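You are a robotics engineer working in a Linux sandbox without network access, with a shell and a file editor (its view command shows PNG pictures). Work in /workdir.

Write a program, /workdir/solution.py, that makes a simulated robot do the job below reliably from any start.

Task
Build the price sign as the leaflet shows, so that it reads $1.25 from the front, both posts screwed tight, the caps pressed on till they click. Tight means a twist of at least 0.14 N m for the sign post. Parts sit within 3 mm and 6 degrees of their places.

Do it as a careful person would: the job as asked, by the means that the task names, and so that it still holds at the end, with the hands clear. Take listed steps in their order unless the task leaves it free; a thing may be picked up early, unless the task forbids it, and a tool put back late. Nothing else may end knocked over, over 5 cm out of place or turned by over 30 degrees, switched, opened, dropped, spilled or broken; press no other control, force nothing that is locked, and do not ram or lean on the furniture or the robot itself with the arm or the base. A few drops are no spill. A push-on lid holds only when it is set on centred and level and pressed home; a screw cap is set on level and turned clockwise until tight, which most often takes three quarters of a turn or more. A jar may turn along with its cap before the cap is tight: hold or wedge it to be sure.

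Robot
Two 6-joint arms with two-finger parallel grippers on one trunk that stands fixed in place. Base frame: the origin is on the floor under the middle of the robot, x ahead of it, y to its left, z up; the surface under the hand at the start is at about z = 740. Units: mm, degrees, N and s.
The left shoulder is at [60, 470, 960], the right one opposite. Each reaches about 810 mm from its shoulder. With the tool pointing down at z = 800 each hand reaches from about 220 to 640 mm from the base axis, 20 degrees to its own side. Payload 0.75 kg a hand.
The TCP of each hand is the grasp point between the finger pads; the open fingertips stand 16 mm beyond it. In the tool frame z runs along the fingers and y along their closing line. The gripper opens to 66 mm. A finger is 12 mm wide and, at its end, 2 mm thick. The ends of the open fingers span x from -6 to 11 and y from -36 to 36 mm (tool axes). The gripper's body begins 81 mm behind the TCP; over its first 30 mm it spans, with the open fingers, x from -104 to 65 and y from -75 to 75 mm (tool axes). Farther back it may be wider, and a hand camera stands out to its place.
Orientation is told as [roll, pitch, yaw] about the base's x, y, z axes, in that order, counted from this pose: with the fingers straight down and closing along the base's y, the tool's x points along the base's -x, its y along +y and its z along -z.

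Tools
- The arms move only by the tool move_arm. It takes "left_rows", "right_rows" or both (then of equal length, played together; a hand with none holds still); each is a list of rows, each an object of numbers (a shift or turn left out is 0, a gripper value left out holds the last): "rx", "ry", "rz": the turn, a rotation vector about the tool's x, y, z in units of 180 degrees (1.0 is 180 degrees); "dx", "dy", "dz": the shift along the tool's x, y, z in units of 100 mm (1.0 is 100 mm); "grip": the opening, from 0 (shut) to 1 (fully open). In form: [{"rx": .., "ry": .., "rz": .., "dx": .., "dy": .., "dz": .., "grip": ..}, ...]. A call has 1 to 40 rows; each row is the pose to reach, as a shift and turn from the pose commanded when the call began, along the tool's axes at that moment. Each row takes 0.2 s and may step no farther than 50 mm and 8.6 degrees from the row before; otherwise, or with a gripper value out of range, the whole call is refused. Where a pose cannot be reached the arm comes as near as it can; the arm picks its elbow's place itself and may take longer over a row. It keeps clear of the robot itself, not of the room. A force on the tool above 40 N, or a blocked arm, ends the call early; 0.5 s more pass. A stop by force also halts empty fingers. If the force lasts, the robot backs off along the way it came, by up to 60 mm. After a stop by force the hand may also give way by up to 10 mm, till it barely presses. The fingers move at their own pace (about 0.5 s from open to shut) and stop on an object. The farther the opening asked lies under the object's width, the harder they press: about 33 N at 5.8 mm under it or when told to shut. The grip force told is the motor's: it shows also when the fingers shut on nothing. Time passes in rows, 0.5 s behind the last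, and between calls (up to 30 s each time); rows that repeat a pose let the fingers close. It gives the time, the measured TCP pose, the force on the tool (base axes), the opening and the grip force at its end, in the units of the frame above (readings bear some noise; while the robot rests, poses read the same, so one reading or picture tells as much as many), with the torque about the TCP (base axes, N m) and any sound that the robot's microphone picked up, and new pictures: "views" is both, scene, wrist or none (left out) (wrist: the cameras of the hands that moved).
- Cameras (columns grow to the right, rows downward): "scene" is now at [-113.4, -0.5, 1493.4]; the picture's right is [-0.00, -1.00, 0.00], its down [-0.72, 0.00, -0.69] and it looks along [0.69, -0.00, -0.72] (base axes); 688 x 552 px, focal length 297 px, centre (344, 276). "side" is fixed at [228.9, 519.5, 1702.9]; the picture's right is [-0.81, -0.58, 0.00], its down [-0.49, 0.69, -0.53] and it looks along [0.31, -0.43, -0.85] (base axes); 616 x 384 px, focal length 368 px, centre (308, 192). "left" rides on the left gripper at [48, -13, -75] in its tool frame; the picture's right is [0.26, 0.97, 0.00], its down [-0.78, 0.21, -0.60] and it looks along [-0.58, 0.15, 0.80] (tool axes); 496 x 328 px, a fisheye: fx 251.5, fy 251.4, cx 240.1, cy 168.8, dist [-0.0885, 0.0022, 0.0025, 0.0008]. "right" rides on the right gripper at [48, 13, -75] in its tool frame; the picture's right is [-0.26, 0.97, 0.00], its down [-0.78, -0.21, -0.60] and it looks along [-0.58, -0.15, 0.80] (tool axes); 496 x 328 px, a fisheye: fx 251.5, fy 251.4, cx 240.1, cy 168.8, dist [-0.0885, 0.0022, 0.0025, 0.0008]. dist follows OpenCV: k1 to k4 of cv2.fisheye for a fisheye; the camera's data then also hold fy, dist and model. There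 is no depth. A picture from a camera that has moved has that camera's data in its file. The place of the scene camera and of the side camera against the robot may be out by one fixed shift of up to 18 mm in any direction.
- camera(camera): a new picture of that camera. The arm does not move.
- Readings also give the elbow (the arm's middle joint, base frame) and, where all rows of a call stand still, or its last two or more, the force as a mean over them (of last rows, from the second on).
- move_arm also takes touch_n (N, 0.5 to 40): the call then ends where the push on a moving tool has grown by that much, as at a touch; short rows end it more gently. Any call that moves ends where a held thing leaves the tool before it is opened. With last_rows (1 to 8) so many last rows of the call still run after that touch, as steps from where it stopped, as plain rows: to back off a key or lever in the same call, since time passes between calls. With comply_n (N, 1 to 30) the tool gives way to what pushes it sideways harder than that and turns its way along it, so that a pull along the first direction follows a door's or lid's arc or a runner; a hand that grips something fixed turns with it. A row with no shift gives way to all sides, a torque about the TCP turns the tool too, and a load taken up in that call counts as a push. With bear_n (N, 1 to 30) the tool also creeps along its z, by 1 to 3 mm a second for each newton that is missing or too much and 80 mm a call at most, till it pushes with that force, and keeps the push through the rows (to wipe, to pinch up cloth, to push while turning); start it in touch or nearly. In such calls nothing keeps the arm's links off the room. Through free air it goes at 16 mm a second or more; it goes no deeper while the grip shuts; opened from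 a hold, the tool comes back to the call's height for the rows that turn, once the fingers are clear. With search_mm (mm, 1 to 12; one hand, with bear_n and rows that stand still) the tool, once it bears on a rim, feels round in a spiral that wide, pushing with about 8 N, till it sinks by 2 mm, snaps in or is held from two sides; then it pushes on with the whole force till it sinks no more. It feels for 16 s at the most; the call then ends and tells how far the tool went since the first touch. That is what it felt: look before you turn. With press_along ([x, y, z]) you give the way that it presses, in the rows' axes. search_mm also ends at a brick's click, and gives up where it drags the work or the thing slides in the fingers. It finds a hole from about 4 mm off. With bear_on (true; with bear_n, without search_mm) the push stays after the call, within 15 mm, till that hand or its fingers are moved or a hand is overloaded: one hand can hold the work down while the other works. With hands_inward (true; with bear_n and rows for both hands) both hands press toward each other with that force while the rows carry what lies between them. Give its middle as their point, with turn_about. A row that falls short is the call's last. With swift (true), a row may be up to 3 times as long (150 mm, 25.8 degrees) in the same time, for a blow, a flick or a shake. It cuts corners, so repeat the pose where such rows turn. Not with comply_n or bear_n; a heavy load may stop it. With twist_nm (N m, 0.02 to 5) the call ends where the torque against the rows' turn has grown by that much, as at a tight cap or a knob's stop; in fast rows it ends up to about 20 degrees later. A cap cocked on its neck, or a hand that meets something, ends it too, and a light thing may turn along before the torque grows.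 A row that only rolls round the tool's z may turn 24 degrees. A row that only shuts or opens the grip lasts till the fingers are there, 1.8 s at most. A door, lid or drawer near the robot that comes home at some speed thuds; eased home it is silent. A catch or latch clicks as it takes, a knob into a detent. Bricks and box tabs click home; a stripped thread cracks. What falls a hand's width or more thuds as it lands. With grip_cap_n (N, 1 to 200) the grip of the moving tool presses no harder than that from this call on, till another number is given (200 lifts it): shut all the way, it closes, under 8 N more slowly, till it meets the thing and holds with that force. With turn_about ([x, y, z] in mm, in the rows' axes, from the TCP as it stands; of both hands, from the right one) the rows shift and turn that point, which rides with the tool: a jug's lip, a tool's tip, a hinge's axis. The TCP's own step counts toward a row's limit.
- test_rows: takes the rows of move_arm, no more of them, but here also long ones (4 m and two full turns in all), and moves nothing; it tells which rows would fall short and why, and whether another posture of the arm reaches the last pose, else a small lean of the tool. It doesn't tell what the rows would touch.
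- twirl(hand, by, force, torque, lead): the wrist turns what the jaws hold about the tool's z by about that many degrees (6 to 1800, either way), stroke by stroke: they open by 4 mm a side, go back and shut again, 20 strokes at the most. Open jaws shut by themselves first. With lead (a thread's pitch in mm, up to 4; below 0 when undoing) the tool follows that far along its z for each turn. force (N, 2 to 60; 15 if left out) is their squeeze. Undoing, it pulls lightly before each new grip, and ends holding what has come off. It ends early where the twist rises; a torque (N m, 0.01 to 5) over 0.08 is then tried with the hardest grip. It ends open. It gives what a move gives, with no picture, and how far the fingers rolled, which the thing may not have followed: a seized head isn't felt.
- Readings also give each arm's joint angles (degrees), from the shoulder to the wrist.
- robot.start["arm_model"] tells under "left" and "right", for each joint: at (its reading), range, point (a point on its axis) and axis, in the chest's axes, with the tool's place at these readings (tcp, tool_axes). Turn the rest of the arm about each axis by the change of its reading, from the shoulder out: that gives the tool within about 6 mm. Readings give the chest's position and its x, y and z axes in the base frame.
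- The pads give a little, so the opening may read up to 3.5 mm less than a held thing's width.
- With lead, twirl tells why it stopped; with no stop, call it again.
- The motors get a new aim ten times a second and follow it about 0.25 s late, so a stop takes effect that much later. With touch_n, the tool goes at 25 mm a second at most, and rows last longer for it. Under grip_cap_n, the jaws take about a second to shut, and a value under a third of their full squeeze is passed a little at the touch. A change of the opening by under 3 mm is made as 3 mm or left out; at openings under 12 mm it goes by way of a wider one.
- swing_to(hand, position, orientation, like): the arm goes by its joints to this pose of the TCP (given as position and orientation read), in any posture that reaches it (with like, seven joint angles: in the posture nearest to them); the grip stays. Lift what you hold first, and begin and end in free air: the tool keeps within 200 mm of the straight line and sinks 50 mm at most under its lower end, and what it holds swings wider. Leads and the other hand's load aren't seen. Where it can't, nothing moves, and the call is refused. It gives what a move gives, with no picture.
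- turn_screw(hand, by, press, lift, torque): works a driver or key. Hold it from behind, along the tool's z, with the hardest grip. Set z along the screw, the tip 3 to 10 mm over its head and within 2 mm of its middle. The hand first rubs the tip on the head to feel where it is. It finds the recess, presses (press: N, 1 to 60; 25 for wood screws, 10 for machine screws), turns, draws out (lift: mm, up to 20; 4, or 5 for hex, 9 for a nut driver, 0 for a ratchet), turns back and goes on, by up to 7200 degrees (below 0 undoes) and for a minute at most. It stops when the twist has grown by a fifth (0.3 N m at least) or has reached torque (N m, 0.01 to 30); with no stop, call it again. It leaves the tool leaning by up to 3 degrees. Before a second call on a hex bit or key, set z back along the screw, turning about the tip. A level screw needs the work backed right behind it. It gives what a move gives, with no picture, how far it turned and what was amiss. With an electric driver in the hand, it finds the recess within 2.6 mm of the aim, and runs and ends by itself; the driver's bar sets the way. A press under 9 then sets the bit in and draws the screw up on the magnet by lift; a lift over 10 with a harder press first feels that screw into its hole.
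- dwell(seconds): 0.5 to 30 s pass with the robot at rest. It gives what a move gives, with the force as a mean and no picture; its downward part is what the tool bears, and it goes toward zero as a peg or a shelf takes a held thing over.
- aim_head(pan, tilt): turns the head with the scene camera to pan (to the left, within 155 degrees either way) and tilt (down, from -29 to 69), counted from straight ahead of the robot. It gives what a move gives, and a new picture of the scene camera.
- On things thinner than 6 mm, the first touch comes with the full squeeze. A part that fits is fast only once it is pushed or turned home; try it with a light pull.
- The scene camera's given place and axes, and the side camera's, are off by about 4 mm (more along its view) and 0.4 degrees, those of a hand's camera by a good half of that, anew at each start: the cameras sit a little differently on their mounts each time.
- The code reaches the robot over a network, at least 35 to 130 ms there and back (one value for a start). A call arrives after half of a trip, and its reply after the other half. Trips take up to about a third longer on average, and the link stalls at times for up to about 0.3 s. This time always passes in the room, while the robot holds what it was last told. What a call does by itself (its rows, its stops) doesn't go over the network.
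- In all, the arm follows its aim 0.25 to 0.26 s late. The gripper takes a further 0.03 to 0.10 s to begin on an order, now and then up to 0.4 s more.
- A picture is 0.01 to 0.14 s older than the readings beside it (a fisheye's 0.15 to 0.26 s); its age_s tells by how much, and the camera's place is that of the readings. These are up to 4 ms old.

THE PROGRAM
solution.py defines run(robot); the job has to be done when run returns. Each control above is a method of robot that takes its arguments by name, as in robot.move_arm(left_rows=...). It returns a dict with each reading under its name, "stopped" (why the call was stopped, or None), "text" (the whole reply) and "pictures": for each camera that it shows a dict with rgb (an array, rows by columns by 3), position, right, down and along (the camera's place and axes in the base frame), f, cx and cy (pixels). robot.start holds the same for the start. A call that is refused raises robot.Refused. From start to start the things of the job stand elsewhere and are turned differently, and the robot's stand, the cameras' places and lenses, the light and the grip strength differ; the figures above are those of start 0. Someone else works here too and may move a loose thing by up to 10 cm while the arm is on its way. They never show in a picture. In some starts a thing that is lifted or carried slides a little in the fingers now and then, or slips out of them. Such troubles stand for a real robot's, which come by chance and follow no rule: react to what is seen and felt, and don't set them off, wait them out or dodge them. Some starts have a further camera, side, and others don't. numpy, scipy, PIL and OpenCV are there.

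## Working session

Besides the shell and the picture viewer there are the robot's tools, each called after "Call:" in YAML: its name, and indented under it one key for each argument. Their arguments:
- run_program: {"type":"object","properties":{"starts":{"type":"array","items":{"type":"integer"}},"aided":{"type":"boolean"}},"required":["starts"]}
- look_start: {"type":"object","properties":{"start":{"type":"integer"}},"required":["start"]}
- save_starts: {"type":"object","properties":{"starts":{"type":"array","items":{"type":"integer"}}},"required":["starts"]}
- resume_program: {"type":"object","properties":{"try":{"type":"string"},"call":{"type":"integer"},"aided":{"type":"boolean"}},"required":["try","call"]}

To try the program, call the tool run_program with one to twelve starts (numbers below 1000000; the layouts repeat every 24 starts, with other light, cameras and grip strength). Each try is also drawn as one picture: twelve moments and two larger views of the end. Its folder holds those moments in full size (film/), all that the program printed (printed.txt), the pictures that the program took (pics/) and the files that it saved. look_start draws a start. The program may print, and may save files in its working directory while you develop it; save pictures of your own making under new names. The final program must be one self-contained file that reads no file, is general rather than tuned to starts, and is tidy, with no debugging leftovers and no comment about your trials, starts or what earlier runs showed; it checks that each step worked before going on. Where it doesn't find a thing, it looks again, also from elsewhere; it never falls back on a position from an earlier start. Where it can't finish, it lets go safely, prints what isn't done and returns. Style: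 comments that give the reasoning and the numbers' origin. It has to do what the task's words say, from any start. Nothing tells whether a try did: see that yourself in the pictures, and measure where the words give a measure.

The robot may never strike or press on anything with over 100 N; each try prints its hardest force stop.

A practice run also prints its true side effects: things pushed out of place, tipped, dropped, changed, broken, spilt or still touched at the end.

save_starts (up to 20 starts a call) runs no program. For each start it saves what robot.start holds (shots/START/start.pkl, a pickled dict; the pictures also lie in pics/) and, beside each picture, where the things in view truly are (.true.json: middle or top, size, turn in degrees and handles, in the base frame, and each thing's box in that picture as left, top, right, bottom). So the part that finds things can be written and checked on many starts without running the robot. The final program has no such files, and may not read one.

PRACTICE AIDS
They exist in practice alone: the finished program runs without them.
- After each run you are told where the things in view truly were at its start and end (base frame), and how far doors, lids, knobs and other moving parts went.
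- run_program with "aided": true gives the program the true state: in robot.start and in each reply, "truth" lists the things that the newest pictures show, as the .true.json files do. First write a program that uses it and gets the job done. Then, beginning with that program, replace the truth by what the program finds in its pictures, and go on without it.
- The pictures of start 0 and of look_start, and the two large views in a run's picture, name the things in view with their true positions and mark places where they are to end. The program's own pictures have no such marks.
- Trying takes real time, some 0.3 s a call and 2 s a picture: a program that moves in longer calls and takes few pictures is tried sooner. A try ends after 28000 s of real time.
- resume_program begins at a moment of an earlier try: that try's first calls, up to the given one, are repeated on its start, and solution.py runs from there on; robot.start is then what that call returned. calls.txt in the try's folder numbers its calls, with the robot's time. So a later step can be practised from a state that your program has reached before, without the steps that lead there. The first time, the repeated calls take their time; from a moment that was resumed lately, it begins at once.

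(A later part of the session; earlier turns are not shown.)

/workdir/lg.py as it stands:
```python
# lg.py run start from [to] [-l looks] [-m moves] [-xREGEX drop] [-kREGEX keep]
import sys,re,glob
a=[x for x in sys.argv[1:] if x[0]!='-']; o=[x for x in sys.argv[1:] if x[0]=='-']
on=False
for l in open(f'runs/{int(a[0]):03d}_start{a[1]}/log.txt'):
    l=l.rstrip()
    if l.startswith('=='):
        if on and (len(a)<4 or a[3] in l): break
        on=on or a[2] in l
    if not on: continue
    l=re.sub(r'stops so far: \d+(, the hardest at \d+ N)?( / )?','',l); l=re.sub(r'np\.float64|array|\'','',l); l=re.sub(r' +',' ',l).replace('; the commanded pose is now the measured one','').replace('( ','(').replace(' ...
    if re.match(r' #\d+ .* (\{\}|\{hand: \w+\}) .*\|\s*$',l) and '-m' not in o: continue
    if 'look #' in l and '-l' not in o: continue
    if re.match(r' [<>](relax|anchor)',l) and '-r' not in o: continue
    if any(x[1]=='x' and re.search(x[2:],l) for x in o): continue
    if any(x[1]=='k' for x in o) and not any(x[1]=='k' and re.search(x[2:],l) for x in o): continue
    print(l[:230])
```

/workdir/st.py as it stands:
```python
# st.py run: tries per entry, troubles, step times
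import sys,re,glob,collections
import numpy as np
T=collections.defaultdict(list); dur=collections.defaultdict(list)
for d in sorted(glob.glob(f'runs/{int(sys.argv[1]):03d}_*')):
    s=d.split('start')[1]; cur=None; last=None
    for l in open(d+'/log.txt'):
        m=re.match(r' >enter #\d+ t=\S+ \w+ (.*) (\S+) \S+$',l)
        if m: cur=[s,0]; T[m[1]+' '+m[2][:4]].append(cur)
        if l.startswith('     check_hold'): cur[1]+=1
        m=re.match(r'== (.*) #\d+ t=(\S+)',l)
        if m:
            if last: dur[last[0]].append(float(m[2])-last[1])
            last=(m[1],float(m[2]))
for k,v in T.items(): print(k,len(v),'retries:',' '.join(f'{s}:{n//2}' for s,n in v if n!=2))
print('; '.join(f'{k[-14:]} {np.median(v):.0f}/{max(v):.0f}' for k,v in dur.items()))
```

```bash
cd /workdir && cat src/h_room.py
```

```text
# ---------------------------------------------------------------------------
# The room: what is in the way, free paths, and looking.
# ---------------------------------------------------------------------------

# The robot's own deck, the wall on the left at its nearest, and the leaflets that lean back behind the kit.
FIXTURES = [(Shape().block((-400, 185), (-700, 700), (600, 835), 60), pose()),
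            (Shape().block((-400, 1100), (648, 800), (600, 1600), 200), pose()),
            (Shape().solid([(x, y, z) for x, z in ((748, TABLE), (1000, TABLE), (880, 1015), (1000, 1015))
                            for y in (-280, 400)], 60), pose())]
NEIGHBOUR_KIT = Shape().block((270, 1000), (-330, 330), (0, 150), 60)  # in the tile rack's frame
POST_SURROUND = Shape().pillar(0, 0, 40, 0, POST_TOP + 10)
REST = {hand: joints(hand, pose((265, -ROLL_SIGN[hand] * 430, 1040), tool_axes())) for hand in HANDS}


class Room(Rig):
    def __init__(self, robot):
        super().__init__(robot)
        self.bodies = []

    def add(self, kind, place, sigma, parent=None):
        self.bodies.append(self.belief.add(Body(kind, place, parent), sigma))
        return self.bodies[-1]

    def all(self, *kinds):
        return [body for body in self.bodies if body.kind in kinds]

    def obstacles(self, arm, skip=(), wary=False, other_arm=True):
        """What the arm must not touch. Wary, it gives the standing posts, which tip easily, a wide berth."""
        found = FIXTURES + [(NEIGHBOUR_KIT, rack.pose) for rack in self.all("rack")]
        for body in self.bodies:
            if body not in skip and not body.rides_on(arm) and (other_arm or not body.rides_on(self.other(arm))):
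                loose_post = wary and body.kind == "post" and body.parent is None
                found.append((POST_SURROUND if loose_post else body.shape, body.pose))
        return found + self.other(arm).solids() if other_arm else found

    def room(self, arm, q, obstacles, far, opening=None, load=True):
        """The clearance of the arm, and of what it holds, in a posture."""
        solids = arm.solids(q, opening)
        if load and arm.held is not None:
            solids.append((arm.held.shape, arm.pose_at(q) @ arm.held.place))
        return clearance(solids, obstacles, min(far, above_table(solids)))

    def free(self, arm, path, obstacles, margin, ends):
        """Whether a path of postures keeps the margin; over its ends it may be as tight as they are."""
        tools = [forward(arm.hand, q) for q in path]
        travel = np.cumsum([length((B - A)[:2, 3]) + 2 * length(gap(A, B)[3:]) for A, B in zip(tools[:1] + tools, tools)])
        needed = np.minimum(margin, np.minimum(ends[0] + 0.1 * travel, ends[1] + 0.1 * (travel[-1] - travel)) - 2)
        order = sorted(range(len(path)), key=lambda i: i % 4)
        return all(self.room(arm, path[i], obstacles, margin) >= needed[i] for i in order)

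    def route(self, arm, goal, wary):
        """Postures from here to the goal, by way of postures that lift the hand as little as will do."""
        obstacles, margin = self.obstacles(arm, wary=wary), 35 if wary else 14
        ends = [self.room(arm, q, obstacles, margin) for q in (arm.q, goal)]
        if wary and min(ends) < 0:
            obstacles = self.obstacles(arm)
            ends = [self.room(arm, q, obstacles, margin) for q in (arm.q, goal)]
        up, down = ladder(arm.hand, arm.q), ladder(arm.hand, goal)
        # The hand is wide, so it may have to roll before it sets out or after it has arrived.
        for detour in (lambda a, b: [], lambda a, b: [np.r_[a[:5], b[5]]], lambda a, b: [np.r_[b[:5], a[5]]]):
            for i, j in sorted(itertools.product(range(len(up)), range(len(down))), key=sum):
                path = joint_line(arm.hand, up[:i + 1] + detour(up[i], down[j]) + down[j::-1])
                if self.free(arm, path, obstacles, margin, ends):
                    return path[1:]
        return None

    def travel(self, arm, goal, opening=None, onward=0.0):
        """Goes to a posture or a true tool pose by a free path. The other arm gives way, also for
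        the stretch that the tool is to go onward from there."""
        q = arm.aim(goal) if np.ndim(goal) == 2 else goal
        if reserve(q) < -6 or q is None:
            raise Stuck("a pose is out of the %s arm's reach" % arm.hand)
        self.make_room(arm, [q, joints(arm.hand, forward(arm.hand, q) @ pose((0, 0, onward)))])
        path = self.route(arm, q, True)
        if path is None:
            self.withdraw(self.other(arm))
            path = self.route(arm, q, True) or self.route(arm, q, False)
        if path is None:
            raise Stuck("no free path for the %s arm" % arm.hand)
        stopped = self.follow(arm, path, 150 if arm.held else 200, opening)
        if stopped:
            raise Stuck("the %s arm was stopped: %s" % (arm.hand, stopped))

    def make_room(self, arm, postures):
        other = self.other(arm)
        if any(clearance(arm.solids(q, FULL_OPENING), other.solids(), 40) < 40 for q in postures if q is not None):
            self.withdraw(other)

    def withdraw(self, arm):
        if np.abs(arm.q - REST[arm.hand]).max() < 5:
            return
        path = self.route(arm, REST[arm.hand], True) or self.route(arm, REST[arm.hand], False)
        if path is None or self.follow(arm, path, 200):
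            raise Stuck("the %s arm could not withdraw" % arm.hand)

    def picture(self, arm):
        view = View(self.robot.camera(camera=arm.hand)["pictures"][arm.hand])
        mask_fingers(view, arm.camera.place, arm.opening)
        return view

    def riders(self, body):
        return [other for other in self.bodies if other.parent is body]

    def hiders(self, camera, body, filled=False):
        found = [(other.shape, other.pose) for other in self.bodies
                 if not (other is body or other.missing or filled and other.parent is body)]
        for arm in self.arms.values():
            if arm is not camera.parent:
                found += [solid for solid in arm.solids() if solid[0] is not LENS_SOLID]
        return found + FIXTURES[:1]

    def slack(self, body):
        """How far a body may have been displaced unnoticed, as a covariance."""
        if isinstance(body.parent, Arm):  # flat pads let it slide and turn in their plane
            return spread_about(inverse(body.place), sigmas((3, 0.5, 3), (1, 6, 1)))
        if body.parent is None:
            return on_table(body, 6.0, 3.0)
        return np.diag((sigmas((1.5, 1.0, 2.0), 2.0) if body.play is None else body.play) ** 2)

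    def study(self, view, camera):
        """Fits all that a picture shows. Gives the matches."""
        back, matches = inverse(camera.pose), {}
        near = [body for body in self.bodies if not body.missing and length((back @ body.pose)[:3, 3]) < NEAR]
        # Large, clear things first: once they have placed the camera, small ones are not mistaken.
        near.sort(key=lambda body: FITTING_ORDER.index(body.kind))
        for first_round in (True, False):
            for body in list(near):
                hiders = self.hiders(camera, body)
                match = self.belief.match(view, camera, body, hiders)
                if match and match.reach > 10 and len(self.riders(body)) == len(CONTENTS.get(body.kind, ())) > 0:
                    match = self.belief.match(view, camera, body, self.hiders(camera, body, True), shape=FILLED[body.kind])
                if match is None:
                    if not first_round or matches:
                        near.remove(body)
                    continue
                if first_round and (match.share < 0.7 or match.reach > 10 and len(match.outline.pixels) < 70):
                    continue
                if match.share < 0.68:
                    wider = self.belief.match(view, camera, body, hiders, self.slack(body))
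                    if wider and wider.share > max(0.7, match.share + 0.15) and len(wider.outline.pixels) > 30:
                        match = wider
                if match.share >= (SEEN if match.reach <= 10 else 0.6):
                    self.belief.accept(match, camera, body)
                matches[body] = match
                near.remove(body)
        return matches

    def calibrate_camera(self, arm):
        """The open fingers show how the camera sits on the hand."""
        view = View(self.robot.camera(camera=arm.hand)["pictures"][arm.hand])
        fingers = Shape()
        fingers.edges = np.vstack([FINGER_OUTLINE[side].edges + np.eye(14)[1] * side * arm.opening / 2
                                   for side in (-1, 1)])
        hand = self.belief.add(Body("fingers", pose(), arm), np.zeros(6))
        match = self.belief.match(view, arm.camera, hand, [], shape=fingers)
        if match and match.share > SEEN:
            self.belief.accept(match, arm.camera, hand)


NEAR = 480.0  # farther things are too small in a picture to be measured
SEEN = 0.45  # the share of a thing's outline that has to be found; clutter gives up to about 0.35


def on_table(body, shift, angle):
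    """The covariance of a thing that may have slid and turned on the table by so many mm and degrees."""
    upright = body.place[2, 2] > 0.9
    tilt, angle = 0.05 if upright else 2.0, 0.0 if upright and body.kind in ROUND else angle
    return spread_about(pose(R=body.place[:3, :3].T), sigmas((shift, shift, 0.1 if upright else 1.0), (tilt, tilt, angle)))


FITTING_ORDER = ["base", "rack", "stand", "header card", "tile rail", "grooved rail", "foot card", "tile",
                 "point tile", "cap", "post"]


def above_table(solids):
    return min(np.min(shape.skin @ T[2, :3]) + T[2, 3] for shape, T in solids) - TABLE


def ladder(hand, q):
    """Ever higher postures: the tool goes straight up, drawn in as far as the arm's reach requires;
    from there on the whole arm swings up."""
    T, rungs = forward(hand, q), [q]
    inward = unit((SHOULDER[hand] - T[:3, 3] + T[:3, 2] * WRIST_TO_TCP) * (1, 1, 0))
    for by in (40, 80, 130):
        lifted = (joints(hand, shifted(T, by * (UP + share * inward))) for share in (0, 0.25, 0.5))
        rungs += [p for p in lifted if p is not None and reserve(p) >= min(0, reserve(q)) and np.abs(p - q).max() < 100][:1]
    while len(rungs) < 7 and rungs[-1][1] - 8 > LOWEST[1]:
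        rungs.append(rungs[-1] - (0, 8, 0, 0, 0, 0))
    return rungs


def joint_line(hand, corners):
    path = [corners[0]]
    for a, b in zip(corners, corners[1:]):
        span = np.abs(b - a) @ (9, 9, 7, 2.5, 3.5, 1.8)  # about how many mm the hand's far points move
        if span > 1e-6:
            path += list(np.linspace(a, b, int(span / 22) + 2)[1:])
    return path if len(path) > 1 else path * 2
```

```bash
cd /workdir && grep -l "search_mm" runs/*/solution.py ex*.py 2>/dev/null | head; grep -l "bear_n" runs/*/solution.py ex*.py 2>/dev/null | head; awk '/    def slot_tile/,/    def press_cap/' runs/016_start30/solution.py; python t66.py; python st.py 16; python st.py 18
```

```text
runs/007_start5/solution.py
ex2.py
runs/007_start5/solution.py
ex2.py
    def slot_tile(self, sign, x):
        tile, seat = self.tiles[sign], self.slot_in("tile rail", x, TILE_SLOT_DEPTH)
        if self.placed(tile, seat):
            return
        arm, grip = self.fetch_for(tile, seat, Errand([seat.pose(seat.entry + 8)], 15, ("right",), play=0))
        self.bring(arm, seat)
        self.enter(arm, seat, seat.entry, 6, pose(R=rot_y(4)))  # a corner first
        self.leave(arm, seat, grip.width + 4, 35)
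        self.settle(tile, seat)

    def press_cap(self, x):
('tile', 'point tile') 94 56
('grooved rail',) 30 10
('cap',) 28 6
post 13.8 24 retries: 41:2 47:2
tile rail 106. 12 retries: 
tile rail 74.0 12 retries: 
tile 14.0 47 retries: 25:3 27:2 27:2 30:3 30:2 32:2 32:2 34:2 34:2 36:5 41:3 41:10 45:2 45:4 47:2
point tile 14.0 11 retries: 45:6
grooved rail 32.0 11 retries: 34:10 34:10 41:2
cap 10.0 7 retries: 24:10 24:2 34:4 34:3 38:7
header card 11.0 3 retries: 24:2 38:0
ding the parts 57/75; e within reach 97/193; the right post 140/176;  the left post 110/124; the right post 81/183;  the left post 48/131; the tile rail 98/127; l within reach 35/43; the tile '$' 52/73; the tile '1' 44/92; the tile '.' 45/128; the tile '2' 43/118; the tile '5' 50/167; e grooved rail 64/275; the right cap 27/200; the left cap 80/81; he header card 64/64
post 13.8 24 retries: 48:2 48:1 49:2 49:1 50:1 50:1 51:2 51:1 52:2 52:1 53:3 53:1 54:2 54:1 55:5 55:1 56:2 56:1 57:2 57:2 58:2 58:1 59:2 59:1
tile rail 106. 12 retries: 48:1 50:2 51:1 52:1 54:1 55:5 57:6 58:1 59:1
tile rail 74.0 12 retries: 48:4 49:1 50:4 51:1 52:2 53:6 54:1 55:3 56:1 57:2 58:2 59:2
tile 14.0 48 retries: 48:13 48:8 48:3 49:20 49:20 49:21 49:16 49:1 50:20 50:8 50:1 50:15 51:8 51:14 51:4 51:17 51:13 52:2 52:3 52:19 52:15 53:10 53:18 53:21 53:18 54:3 54:6 54:2 54:12 55:2 55:3 55:4 56:5 56:2 57:18 57:4 57:1 57:5 57:10 58:4 58:2 58:17 58:7 59:2 59:5 59:16 59:9 59:6
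point tile 14.0 19 retries: 48:21 48:19 48:6 49:4 50:2 51:19 51:4 52:2 53:2 54:20 54:16 55:16 55:20 55:16 56:3 57:1 58:5 59:21 59:13
grooved rail 32.0 5 retries: 50:7 52:6 54:2 57:8 58:2
cap 10.0 10 retries: 50:1 50:1 52:1 52:2 54:1 54:2 57:1 57:1 58:4
header card 11.0 6 retries: 50:4 52:1 54:10 57:2 57:8 58:1
foot card 11.0 3 retries: 52:1 57:0 58:1
ding the parts 44/55; e within reach 144/244; the right post 170/252;  the left post 144/239; the right post 29/32;  the left post 28/46; the tile rail 142/236; l within reach 37/135; the tile '$' 163/1521; the tile '1' 122/412; the tile '.' 121/1136; the tile '2' 131/560; the tile '5' 274/387; e grooved rail 161/187; the right cap 73/113; the left cap 59/71; he header card 73/275; the foot card 60/61
```

View /workdir/v/a.png

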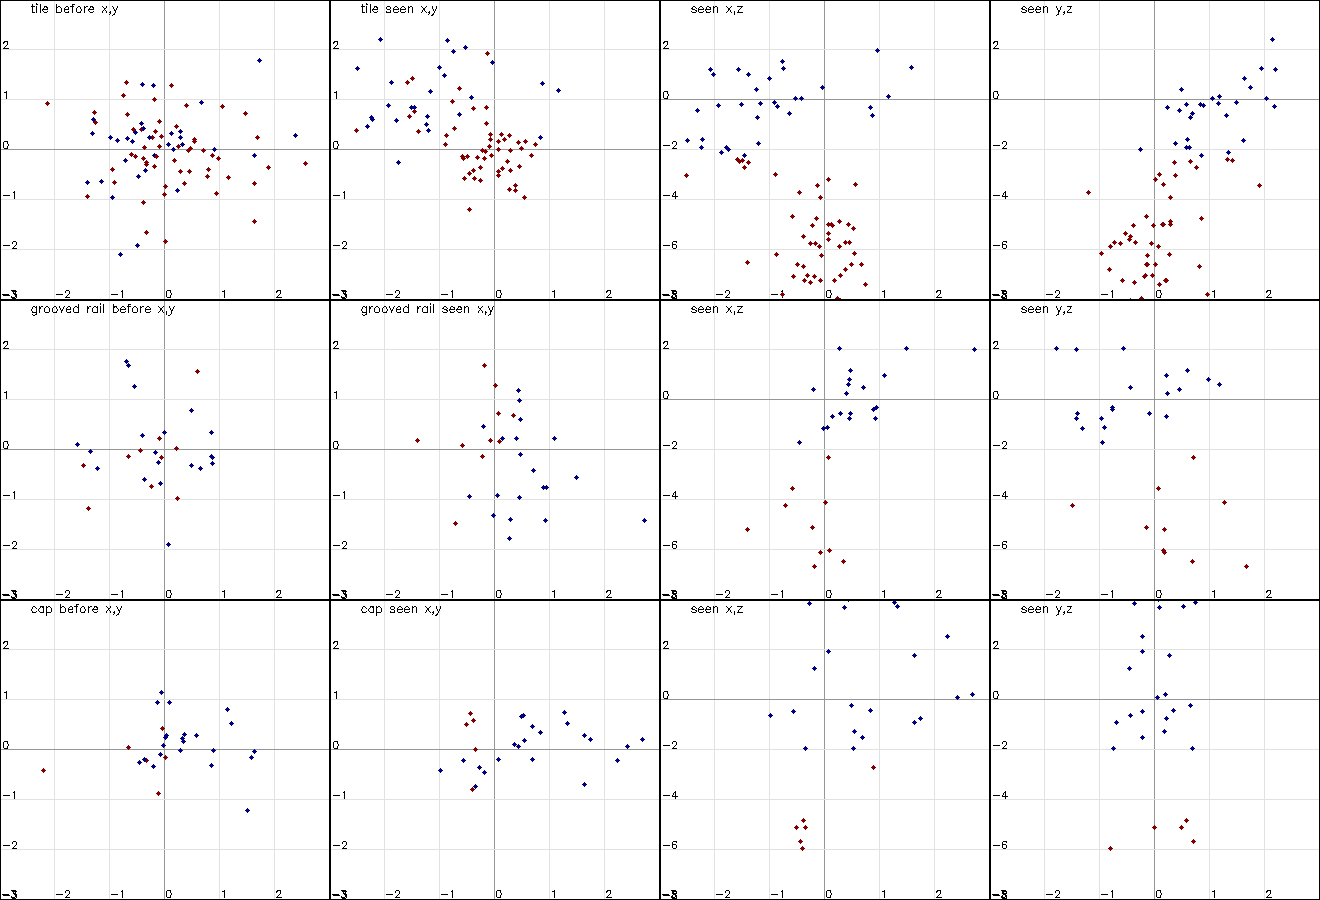

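```bash
cd /workdir && grep -n "search_mm\|bear_n" ex2.py | head; ls runs/007_start5 | head -20; grep -n "search_mm\|bear_n" runs/007_start5/log.txt | cut -c1-700 | head
```

```text
20:    R.play(L, [L.command] * 5, bear_n=8, search_mm=4); log('search', gap(base.pose @ pose((side * STUD_X, STUD_Y, 0)), post.pose)[:3])
calls.txt
ck
dbg
film
film.png
log.pkz
log.txt
pics
printed.txt
solution.py
36:  #49 t=76.0 move_arm {'bear_n': 8, 'search_mm': 4} -> p[376.0, 233.4, 847.8] o[1.9, -0.3, -90.7] F[14.9, -11.1, 6.4] T[0.09, 0.36, -0.01] w11.8 | left joints allow a turn about the tool's z of: [120.0, -220.0] / the left tool went since the first touch: [-0.5, 0.3, -1.4]
```

```bash
cd /workdir && cat src/f_belief.py && sed -n '/def look/,/def peer/p' src/i_finding.py | head -80
```

```text
# ---------------------------------------------------------------------------
# The belief: one Kalman filter over the arms' errors, the cameras' mounts and all parts' places.
# Every picture corrects them together, so a held part is known well against its target even
# though the arm itself is millimetres and degrees from where it reads.
# ---------------------------------------------------------------------------

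def transfer(T):
    """The matrix that turns a small shift and turn of a frame into that of a frame at T in it."""
    R, arm = T[:3, :3].T, np.radians(np.cross(np.eye(3), T[:3, 3]).T)
    return np.block([[R, R @ arm], [np.zeros((3, 3)), R]])


def sigmas(shift, angle):
    return np.r_[np.broadcast_to(shift, 3), np.broadcast_to(angle, 3)]


def spread_about(frame, sigma):
    """The covariance, in a body's axes, of shifts and turns of so many mm and degrees about a frame in it."""
    A = transfer(inverse(frame))
    return A @ np.diag(np.square(sigma)) @ A.T


# A fit of a body to a picture: the share of its outline that lies on edges, how many pixels were searched,
# how far it moved for that, and its covariances against the camera.
Match = collections.namedtuple("Match", "share outline reach moved prior after slack")


class Body:
    """A rigid thing whose place counts from its parent: another body, an arm, or the room (None)."""

    def __init__(self, kind, place, parent=None):
        self.kind, self.place, self.parent = kind, place, parent
        self.shape = SHAPES.get(kind)
        self.slots = self.play = None  # play: the mm and degrees by which it can move once it is fitted
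        self.lost = self.checked = False

    @property
    def pose(self):
        return self.place if self.parent is None else self.parent.pose @ self.place

    @property
    def missing(self):
        return self.lost or isinstance(self.parent, Body) and self.parent.missing

    def slope(self, size):
        """How its pose, in its own axes, changes with the filter's state."""
        J = np.zeros((6, size)) if self.parent is None else transfer(self.place) @ self.parent.slope(size)
        J[:, self.slots] += np.eye(6)
        return J

    def correct(self, step):
        self.place = self.place @ nudge(step)

    def rides_on(self, other):
        return self is other or self.parent is other or isinstance(self.parent, Body) and self.parent.rides_on(other)


class Belief:
    def __init__(self):
        self.frames = []
        self.spread = np.zeros((0, 0))

    def add(self, frame, sigma):
        n = len(self.spread)
        frame.slots = slice(n, n + len(sigma))
        self.spread = np.pad(self.spread, (0, len(sigma)))
        self.spread[frame.slots, frame.slots] = np.diag(np.square(sigma))
        self.frames.append(frame)
        return frame

    def slope(self, body, base=None):
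        """How the body's pose against base changes with the state."""
        J = body.slope(len(self.spread))
        if base is not None:
            J = J - transfer(inverse(base.pose) @ body.pose) @ base.slope(len(self.spread))
        return J

    def doubt(self, body, base=None):
        J = self.slope(body, base)
        return J @ self.spread @ J.T

    def correct(self, step):
        for frame in self.frames:
            frame.correct(step[frame.slots])

    def rewrite(self, slots, rows, sigma):
        """The states in slots become rows @ state, with fresh noise."""
        F = np.eye(len(self.spread))
        F[slots] = rows
        self.spread = F @ self.spread @ F.T
        self.spread[slots, slots] += np.diag(np.square(sigma))

    def loosen(self, body, spread):
        self.spread[body.slots, body.slots] += spread

    def attach(self, body, parent, sigma=np.zeros(6)):
        """Hands the body to another parent where it is."""
        rows = self.slope(body, parent)
        body.place, body.parent = body.pose if parent is None else inverse(parent.pose) @ body.pose, parent
        body.play = None
        self.rewrite(body.slots, rows, sigma)

    def put(self, body, parent, place, sigma):
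        """Forgets where the body was: it is at place on parent."""
        body.place, body.parent, body.lost, body.play = place, parent, False, None
        self.rewrite(body.slots, 0.0, sigma)

    def pin(self, body, place, play):
        """The body is fitted to its parent, so it helps to place the cameras and cannot drift off."""
        self.put(body, body.parent, place, play)
        body.play = play

    def match(self, view, camera, body, hiders, slack=0.0, shape=None):
        """Fits a body's edges to a picture, allowing for the further covariance slack.
        Gives None if too little of it is in view."""
        shape, back = shape or body.shape, inverse(camera.pose)
        place = start = back @ body.pose
        hiders = [(solid, back @ where) for solid, where in hiders]
        outline = Outline(view, shape, place, hiders)
        fewest = 9 if body.kind == "cap" else 14
        if len(outline.pixels) < fewest:
            return None
        # The shapes are good to about 0.1 mm, which no number of pictures improves.
        prior = self.doubt(body, camera) + slack + np.diag(sigmas(0.1, 0.08) ** 2)
        wander = np.sqrt(np.sum(outline.slope @ prior * outline.slope, 1))
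        widest = int(np.clip(3 * np.percentile(wander, 90) + 2, 4, 60))
        for reach in [widest] * (1 + (widest > 16)) + [10] * (widest > 10) + [4, 3]:
            moved = gap(start, place)
            outline = Outline(view, shape, place, hiders).search(reach)
            if len(outline.pixels) < fewest - 3:
                return None
            data = outline.slope, outline.offsets, outline.weights
            first = best_start(*data, -moved, prior, EDGE_NOISE) if reach > 4 else np.zeros(6)
            step, after, _ = settle(*data, -moved, prior, first, (2, 1.4, 1, 0.8, 0.8), EDGE_NOISE)
            place = place @ nudge(step)
        outline, moved = Outline(view, shape, place, hiders).search(3), gap(start, place)
        believable = moved @ np.linalg.solve(prior, moved) < 7 ** 2
        return Match(outline.found() * believable, outline, widest, moved, prior, after, slack)

    def accept(self, match, camera, body):
        self.loosen(body, match.slack)
        gain = self.spread @ self.slope(body, camera).T @ np.linalg.inv(match.prior)
        self.spread -= gain @ (match.prior - match.after) @ gain.T
        self.spread = (self.spread + self.spread.T) / 2
        self.correct(gain @ match.moved)


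    def look(self, *arms):
        self.call("dwell", seconds=0.5)  # the pictures are a quarter of a second old
        self.views = [(self.picture(arm), arm.camera) for arm in arms]
        return self.review(self.views)

    def search_all(self, views):
        for kind in LOOKS:
            for body in self.all(kind):
                # The red card would pass for a cap.
                if body.lost and not (kind == "cap" and self.all("stand")[0].lost):
                    any(self.search(body, *view) for view in views)

    def peer(self, point, tried, yaws=range(-120, 121, 30)):
```

```bash
cd /workdir && grep -A70 -m1 ">enter.*grooved" runs/016_start34/log.txt | grep -v "look #" | cut -c1-150 | head -50; echo; grep -A60 -m1 ">enter.*cap" runs/016_start24/log.txt | grep -v "look #" | cut -c1-150 | head -36
```

```text
 >enter #594 t=860.9 left grooved rail 32.0 5
     check_hold #597 [-0.02 0.84 36.36 0.23 0.31 -0.06] sd [9.41 9.38 3.11] F [-0.4, 1.0, 2.8] w 21.6
     slide #598 [1.00 1.13 36.55 0.24 0.11 0.04] sd  F [3.7, -5.3, -3.1] w 21.6
     slide #599 [0.03 0.83 36.15 0.24 0.11 0.04] sd  F [5.7, -8.3, -1.4] w 21.6
     slide #600 [0.50 -0.32 34.41 -0.03 -0.30 -0.55] sd  F [5.7, -8.5, -0.8] w 21.6
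     slide #601 [0.84 -0.67 32.57 -0.02 -0.50 -1.06] sd  F [-1.1, 0.4, 14.9] w 21.6
     check_hold #604 [0.71 -0.43 32.49 0.16 0.12 -1.17] sd [9.21 9.19 3.10] F [0.2, 0.8, 14.3] w 21.6
     slide #605 [-0.32 -1.24 39.68 0.15 0.20 -0.10] sd  F [2.9, -3.4, -6.2] w 21.6
     check_hold #608 [-0.87 -1.86 41.64 -0.34 0.12 -0.09] sd [9.65 9.64 3.09] F [3.2, -3.5, -4.5] w 21.6
     slide #609 [-0.62 -0.76 36.75 0.04 0.25 0.02] sd  F [0.2, -0.9, 3.5] w 21.6
     slide #610 [-0.55 -1.06 35.63 0.03 0.24 0.02] sd  F [0.2, -1.3, 3.2] w 21.6
     slide #611 [-0.40 0.29 32.40 0.22 -0.05 -0.63] sd  F [1.3, -1.4, 3.9] w 21.6
     slide #612 [0.71 0.10 32.09 0.33 -0.44 -0.99] sd  F [-2.5, 2.8, 12.0] w 21.6
     check_hold #615 [0.41 0.23 32.24 0.52 0.12 -1.07] sd [9.19 9.17 3.11] F [-3.3, 2.6, 11.7] w 21.6
     slide #616 [0.54 -0.51 39.62 0.13 -0.01 -0.30] sd  F [0.9, -1.8, -6.2] w 21.6
     check_hold #619 [0.44 -0.33 40.31 0.12 -0.02 -0.36] sd [9.58 9.57 3.10] F [1.2, -1.6, -5.7] w 21.6
     slide #620 [-0.36 -0.75 36.44 -0.19 0.16 -0.15] sd  F [0.7, -0.7, 2.4] w 21.6
     slide #621 [0.43 0.36 34.28 0.10 0.18 -0.26] sd  F [-1.9, 2.4, 0.2] w 21.6
     slide #622 [0.49 0.78 33.67 0.39 0.10 -0.17] sd  F [-0.7, 1.0, 3.5] w 21.6
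     slide #623 [1.10 0.11 32.83 0.13 -0.63 -0.35] sd  F [-4.1, 4.2, 17.4] w 21.6
     check_hold #626 [1.10 0.22 32.98 0.14 0.45 -0.48] sd [9.23 9.21 3.10] F [-4.7, 5.3, 16.9] w 21.6
     slide #627 [2.44 0.30 40.08 -0.21 -0.17 0.19] sd  F [1.2, -1.2, -6.1] w 21.6
     check_hold #630 [2.60 0.01 40.37 -0.30 -0.17 0.17] sd [9.58 9.58 3.09] F [1.1, -0.4, -6.4] w 21.6
     slide #631 [0.57 -0.61 38.15 -0.28 -0.38 0.37] sd  F [6.7, -6.6, -1.6] w 21.6
     slide #632 [-1.03 -0.55 36.02 -0.11 0.04 0.03] sd  F [-0.3, 0.0, 2.9] w 21.6
     slide #633 [-1.35 -0.05 33.89 0.07 0.05 -0.61] sd  F [1.7, -1.5, 3.5] w 21.6
     slide #634 [0.43 0.17 31.95 0.28 -0.34 -1.05] sd  F [-1.5, 1.3, 13.4] w 21.6
     check_hold #637 [-0.20 0.46 32.39 0.44 0.08 -1.18] sd [9.19 9.18 3.11] F [-1.5, 1.5, 12.4] w 21.6
     slide #638 [0.51 -0.33 39.85 0.13 0.05 -0.29] sd  F [1.9, -1.5, -6.8] w 21.6
     check_hold #641 [0.87 -0.58 41.13 0.07 -1.29 -0.09] sd [9.61 9.61 3.11] F [2.3, -3.7, -4.3] w 21.6
     slide #642 [0.90 0.78 37.01 -0.02 -0.18 0.14] sd  F [-5.5, 7.1, -1.0] w 21.6
     slide #643 [0.33 1.08 36.30 0.25 0.14 0.12] sd  F [-0.1, -0.2, 0.9] w 21.6
     slide #644 [-0.66 1.69 33.67 0.24 0.24 0.02] sd  F [0.6, -0.5, 1.8] w 21.6
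     slide #645 [0.41 1.26 32.34 0.26 -0.16 -0.47] sd  F [-3.6, 2.7, 16.8] w 21.6
     check_hold #648 [0.44 1.19 32.59 0.47 0.30 -0.51] sd [9.20 9.19 3.12] F [-4.4, 3.2, 17.2] w 21.6
     slide #649 [1.40 1.24 39.75 0.18 0.18 0.20] sd  F [1.1, -1.1, -5.8] w 21.6
     check_hold #652 [1.24 1.06 40.27 0.12 0.15 0.16] sd [9.58 9.57 3.11] F [0.5, -2.2, -5.8] w 21.6
     slide #653 [0.53 -0.61 36.90 -0.15 -0.06 0.09] sd  F [0.4, -0.9, 2.9] w 21.6
     slide #654 [0.47 -0.82 36.39 -0.15 -0.06 -0.01] sd  F [0.0, 0.6, 3.5] w 21.6
     slide #655 [0.65 -0.39 34.66 0.06 -0.15 0.05] sd  F [-0.3, 0.8, 4.0] w 21.6
     slide #656 [1.44 -0.62 34.06 0.10 -0.66 0.06] sd  F [-1.0, 1.4, 14.9] w 21.6
     check_hold #659 [1.50 -0.57 34.05 0.13 1.05 0.14] sd [9.27 9.26 3.10] F [-2.0, 1.1, 15.0] w 21.6
     slide #660 [0.22 0.21 39.52 0.00 0.24 -0.11] sd  F [6.6, -8.7, -2.2] w 21.6
     check_hold #663 [0.13 -0.70 40.03 -0.09 0.00 -0.09] sd [9.56 9.56 3.09] F [5.3, -7.1, -2.8] w 21.6
     slide #664 [0.63 0.18 36.56 0.21 0.01 0.12] sd  F [-0.1, 1.1, 0.9] w 21.6

 >enter #629 t=974.0 left cap 10.0 5
     check_hold #632 [-0.47 0.05 17.51 -0.20 -0.46 -0.18] sd [0.74 0.36 1.57] F [4.3, -3.0, 3.4] w 18.7
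     slide #633 [0.02 0.25 16.86 -0.20 -0.16 0.00] sd  F [-13.3, 11.2, -3.1] w 18.7
     slide #634 [-0.03 -0.64 10.94 -0.20 -0.16 0.12] sd  F [-5.5, 3.6, 5.1] w 18.7
     check_hold #637 [-0.19 -0.46 11.25 -0.21 -0.09 0.13] sd [0.78 0.36 1.71] F [-6.2, 3.1, 5.9] w 18.7
     slide #638 [0.41 1.42 19.12 -0.02 -0.01 0.19] sd  F [-10.9, 9.8, -3.2] w 18.7
     check_hold #641 [0.12 1.65 19.50 0.01 0.23 0.24] sd [0.85 0.37 1.85] F [-11.3, 10.4, -3.2] w 18.7
     slide #642 [-0.32 0.85 14.58 0.10 0.11 0.17] sd  F [14.6, -12.8, 0.7] w 18.7
     slide #643 [-0.35 0.49 14.78 0.10 0.11 0.17] sd  F [9.5, -7.5, -0.2] w 18.7
     slide #644 [0.32 0.23 14.69 0.00 -0.10 0.07] sd  F [13.2, -10.8, 0.8] w 18.7
     slide #645 [1.32 -0.15 11.06 -0.09 -0.62 -0.31] sd  F [5.3, -5.0, 13.4] w 18.9
     check_hold #648 [0.08 -0.21 11.94 -0.16 1.49 -0.26] sd [0.69 0.35 1.63] F [5.6, -4.8, 13.3] w 18.9
     slide #649 [-0.36 1.05 16.95 -0.08 -0.09 0.28] sd  F [15.0, -12.0, 0.1] w 18.9
     check_hold #652 [-0.58 1.29 17.10 -0.05 -0.22 0.34] sd [0.82 0.36 1.81] F [14.5, -11.8, 0.6] w 18.9
     slide #653 [-0.09 1.06 16.37 0.15 -0.23 0.15] sd  F [-8.4, 8.3, -0.9] w 18.9
     slide #654 [0.85 -0.32 13.98 -0.15 -0.13 -0.17] sd  F [-11.0, 11.2, -1.7] w 18.9
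     slide #655 [3.18 -0.34 12.46 -0.16 -0.84 0.15] sd  F [-3.6, 3.2, 10.3] w 18.7
     check_hold #658 [2.24 -0.22 12.54 -0.09 0.32 0.18] sd [0.90 0.37 1.93] F [-2.8, 2.5, 11.8] w 18.7
     slide #659 [2.99 0.30 16.21 -0.09 -0.39 0.19] sd  F [13.8, -11.2, -1.0] w 18.7
     check_hold #662 [1.60 0.26 17.52 -0.12 2.61 0.24] sd [0.87 0.35 1.78] F [12.0, -11.0, -2.2] w 18.7
     slide #663 [0.81 0.95 12.83 0.05 -0.02 0.20] sd  F [12.8, -11.6, 0.8] w 18.7
     slide #664 [0.06 1.33 13.21 0.15 -0.12 0.21] sd  F [13.1, -12.2, -0.2] w 18.7
     slide #665 [-0.06 1.14 13.42 0.05 -0.13 -0.00] sd  F [11.6, -9.8, -0.9] w 18.7
     slide #666 [-0.21 -0.32 8.53 -0.24 -0.33 -0.21] sd  F [1.8, -1.8, 12.3] w 18.7
     check_hold #669 [-0.99 -0.43 9.36 -0.34 1.68 -0.15] sd [0.65 0.32 1.39] F [2.1, -1.6, 12.8] w 18.7
     slide #670 [-0.69 0.23 17.48 0.03 -0.03 0.03] sd  F [10.2, -8.7, -0.6] w 18.7
     check_hold #673 [-0.82 0.34 17.80 0.10 1.25 0.02] sd [0.64 0.31 1.32] F [8.9, -9.1, -0.3] w 18.7
     slide #674 [0.36 0.31 15.54 -0.10 0.13 0.04] sd  F [12.2, -11.3, 0.4] w 18.7
     slide #675 [2.32 0.01 12.58 -0.02 -0.87 0.10] sd  F [-0.4, 0.8, 13.0] w 18.7
     check_hold #678 [1.64 0.28 11.77 0.15 4.27 0.12] sd [0.56 0.29 0.98] F [0.0, 0.1, 13.4] w 18.7
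     slide #679 [0.59 0.53 17.67 -0.03 -0.28 0.05] sd  F [11.6, -9.8, -1.0] w 18.7
     check_hold #682 [0.62 0.83 15.30 -0.17 13.27 0.10] sd [0.40 0.28 0.30] F [10.1, -9.6, -0.9] w 18.7
     slide #683 [-0.01 -1.24 15.65 -0.14 -0.35 -0.28] sd  F [9.3, -9.2, -0.7] w 18.7
     slide #684 [0.58 -0.91 12.89 0.13 -0.15 -0.24] sd  F [-7.3, 6.0, -0.6] w 18.7
     slide #685 [1.51 -1.22 13.20 0.04 -0.04 -0.10] sd  F [-3.1, 3.6, 1.8] w 18.7
     slide #686 [2.69 -1.01 9.42 -0.06 -0.84 -0.01] sd  F [-0.2, -0.3, 10.5] w 18.7
```

```bash
cd /workdir && python lg.py 18 50 "== the tile '5'" 2>&1 | cut -c1-220 | grep -v "creep\|lower\|line_up" | head -60; cat t41.py
```

```text
== the tile 5 #1244 t=1599.7 cpu=172
 >take #1244 t=1599.7 (right, tile, ([0., 0., 66.]), 90, 38, est [592.8 -162.1 779.3] true@1244 [588.0, -162.0, 780.0] yaw -90.0 tilt 0)
 <clasp #1256 t=1616.2 (tile, 34.9, 32.5)
 <take #1259 t=1619.2 (34.9, [3.00 0.06 1.38 1.12 -0.98 -0.55])
 <watch #1260 t=1624.4 (([-61.48, 88.78, 77.44]), ([0.19, -0.73, -0.65]))
!! #1264 t=1629.3 the tile 5: the tile ran into something @ slot_tile bring
 >get_clear #1264 t=1629.3 []
 >take #1268 t=1632.5 (right, tile, ([0., 0., 66.]), 90, 38, est [424.3 121.7 933.5] true@1268 [420.0, 122.0, 932.0] yaw -15.0 tilt 11)
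 <take #1270 t=1634.8 (34.9, [3.36 0.16 -0.04 -0.36 -3.90 1.12])
 <watch #1271 t=1637.3 (([-61.52, 88.64, 77.47]), ([0.19, -0.73, -0.65]))
!! #1275 t=1641.9 the tile 5: the tile ran into something @ slot_tile bring
 >get_clear #1275 t=1641.9 []
 >take #1279 t=1645.0 (right, tile, ([0., 0., 66.]), 90, 38, est [424.5 122.9 929.3] true@1279 [420.0, 123.0, 928.0] yaw -14.0 tilt 12)
 <take #1281 t=1647.1 (34.9, [4.49 -0.12 -1.04 -1.48 -9.32 1.31])
 <watch #1284 t=1658.6 (([-62.91, 105.81, 102.65]), ([0.38, -0.67, -0.64]))
 >enter #1288 t=1663.0 right tile 14.0 6
 check_hold #1291 [-7.96 -3.81 19.37 -1.55 4.74 0.57] sd [0.23 0.23 0.22] F [11.9, 16.4, -0.6] w 34.9
 slide #1292 [-8.92 -1.10 16.49 -0.26 4.50 1.00] sd F [10.9, 16.6, -1.6] w 34.9
 slide #1293 [-6.64 -0.10 20.75 0.04 4.77 0.47] sd F [-11.6, -17.1, -0.8] w 34.9
 check_hold #1301 [-2.77 -3.27 16.89 -1.75 6.12 0.48] sd [0.19 0.21 0.19] F [3.2, 5.3, -1.4] w 34.9
 check_hold #1309 [-5.60 1.22 15.46 -0.28 7.59 0.95] sd [0.18 0.20 0.17] F [7.5, 10.9, -0.1] w 34.7
 check_hold #1317 [-6.15 4.46 20.88 1.62 9.32 2.08] sd [0.17 0.19 0.17] F [3.8, 5.2, -0.5] w 34.7
 check_hold #1334 [-18.80 16.47 22.64 8.26 15.83 5.50] sd [0.20 0.20 0.17] F [-5.6, -7.2, 5.1] w 34.7
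 check_hold #1339 [-23.45 20.88 24.42 9.60 16.76 6.10] sd [0.19 0.21 0.17] F [-4.0, -4.2, 1.8] w 34.7
 slide #1340 [-7.65 4.28 21.86 0.53 4.40 0.31] sd F [3.7, 4.5, -5.8] w 34.7
 slide #1341 [-8.21 3.05 19.46 0.32 4.63 0.27] sd F [11.7, 16.4, 1.0] w 34.9
 check_hold #1348 [-0.78 3.43 20.28 2.37 4.49 0.06] sd [0.17 0.18 0.17] F [-0.1, -1.3, -2.7] w 34.7
 check_hold #1356 [0.86 2.91 26.71 2.75 5.33 0.44] sd [0.16 0.18 0.16] F [1.1, 3.0, -1.0] w 34.7
 check_hold #1364 [1.73 3.55 33.87 3.21 6.00 0.91] sd [0.16 0.19 0.16] F [2.4, 3.0, -1.7] w 34.7
 check_hold #1381 [-5.32 7.96 22.08 4.16 9.02 2.15] sd [0.17 0.18 0.16] F [-11.0, -12.6, 5.4] w 34.7
 check_hold #1386 [-7.03 8.40 21.33 4.59 9.42 2.63] sd [0.17 0.18 0.16] F [-1.6, -1.9, 1.2] w 34.7
 slide #1387 [2.58 -1.58 22.96 0.04 4.04 0.12] sd F [2.7, 4.0, -4.5] w 34.7
 slide #1388 [2.16 0.85 22.82 0.45 3.90 -0.08] sd F [-9.5, -13.3, -0.9] w 34.7
 check_hold #1396 [-0.09 1.04 19.85 0.35 3.75 -0.18] sd [0.16 0.18 0.16] F [-1.6, -1.2, -1.7] w 34.7
 check_hold #1408 [1.04 4.70 15.48 -0.17 3.28 -0.09] sd [0.17 0.18 0.16] F [-5.3, -6.7, 3.7] w 34.7
 check_hold #1413 [1.51 4.43 19.38 0.02 3.20 -0.12] sd [0.17 0.17 0.15] F [0.5, 0.2, -4.8] w 34.7
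 slide #1414 [-0.35 -0.02 20.26 0.08 3.72 0.01] sd F [9.3, 13.9, -2.5] w 34.7
 check_hold #1422 [-1.23 1.44 25.94 0.57 3.89 0.08] sd [0.15 0.18 0.15] F [-4.3, -5.4, -3.0] w 34.7
 check_hold #1430 [0.51 3.75 34.92 0.99 3.72 0.18] sd [0.16 0.18 0.15] F [7.2, 10.6, 1.3] w 34.7
 check_hold #1447 [-1.50 3.67 16.17 0.11 5.02 0.74] sd [0.17 0.18 0.16] F [-8.5, -12.3, 2.5] w 34.7
 check_hold #1452 [-1.48 2.51 19.98 -0.16 5.06 0.48] sd [0.17 0.18 0.16] F [3.2, 4.5, -4.9] w 34.7
 check_hold #1460 [-0.65 2.09 22.16 -0.16 4.99 0.32] sd [0.15 0.18 0.15] F [-5.1, -5.1, -2.4] w 34.7
 check_hold #1477 [-2.30 1.09 13.78 -0.80 4.97 0.32] sd [0.17 0.22 0.16] F [-9.2, -13.3, 2.7] w 34.7
 check_hold #1482 [-1.71 3.19 22.42 -0.19 4.80 0.19] sd [0.16 0.17 0.15] F [12.1, 14.5, -3.1] w 34.7
 slide #1483 [-0.93 0.89 20.73 -0.09 3.82 0.01] sd F [14.5, 18.0, -2.1] w 34.7
 check_hold #1490 [-0.77 -0.57 18.16 -0.08 4.01 0.38] sd [0.15 0.18 0.15] F [1.7, 1.8, -1.0] w 34.7
 check_hold #1498 [-0.79 0.07 20.60 0.16 4.42 0.06] sd [0.15 0.18 0.14] F [6.5, 7.9, -0.6] w 34.7
 check_hold #1506 [0.62 2.29 25.27 0.64 4.03 0.13] sd [0.15 0.17 0.15] F [-1.8, -2.5, -0.7] w 34.7
 check_hold #1523 [-1.33 2.26 16.32 1.65 4.94 0.05] sd [0.16 0.18 0.15] F [-2.5, -2.8, 4.5] w 34.7
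 check_hold #1528 [-1.25 3.93 20.58 1.99 4.99 0.26] sd [0.16 0.17 0.16] F [6.6, 8.7, -4.8] w 34.7
 slide #1529 [-2.17 -0.27 20.89 0.08 4.36 -0.01] sd F [-2.3, -3.4, 0.6] w 34.7
 check_hold #1537 [0.60 3.14 26.78 0.76 3.44 0.65] sd [0.15 0.18 0.15] F [3.6, 4.6, -1.0] w 34.7
 check_hold #1545 [-0.63 0.91 27.01 0.36 3.64 0.48] sd [0.15 0.17 0.15] F [-0.3, 0.6, -1.0] w 34.7
 check_hold #1553 [0.30 2.35 29.47 0.52 3.46 0.47] sd [0.15 0.17 0.15] F [-2.5, -3.6, -2.3] w 34.7
 check_hold #1565 [-1.22 -0.12 10.33 -0.42 3.80 -0.03] sd [0.17 0.33 0.17] F [-2.9, -3.3, 1.2] w 34.7
 <is_home #1571 t=1986.9 (tile, np.True_, [-0.85 0.14 1.15 1.74 0.11 0.19], est [425.8 105.8 839.3] true@1571 [421.0, 106.0, 838.0] yaw -15.0 tilt 1)
import sys, cv2, numpy as np
from dev import sheet
d=sys.argv[1]; ims=[]
import glob
for n in sys.argv[2:]:
    f=glob.glob(f'runs/{d}/dbg/{int(n):04d}_*.jpg')[0]; im=cv2.imread(f); cv2.putText(im,f.split('/')[-1],(5,20),0,.7,(255,255,255),2); ims.append(im)
sheet(ims,2)
```

```bash
cd /workdir && ls runs/018_start50/dbg | awk '$0>="1259" && $0<"1292"' | tr '\n' ' '; python t41.py 018_start50 1262 1263 1266 1267 1286 1287
```

```text
1259_right.jpg 1262_right.jpg 1263_left.jpg 1267_left.jpg 1268_right.jpg 1270_right.jpg 1273_right.jpg 1274_left.jpg 1278_left.jpg 1279_right.jpg 1281_right.jpg 1286_right.jpg 1287_left.jpg 1290_right.jpg 1291_left.jpg Traceback (most recent call last):
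  File "/workdir/t41.py", line 6, in <module>
    f=glob.glob(f'runs/{d}/dbg/{int(n):04d}_*.jpg')[0]; im=cv2.imread(f); cv2.putText(im,f.split('/')[-1],(5,20),0,.7,(255,255,255),2); ims.append(im)
      ~~~~~~~~~~~~~~~~~~~~~~~~~~~~~~~~~~~~~~~~~~~~~^^^
IndexError: list index out of range
```

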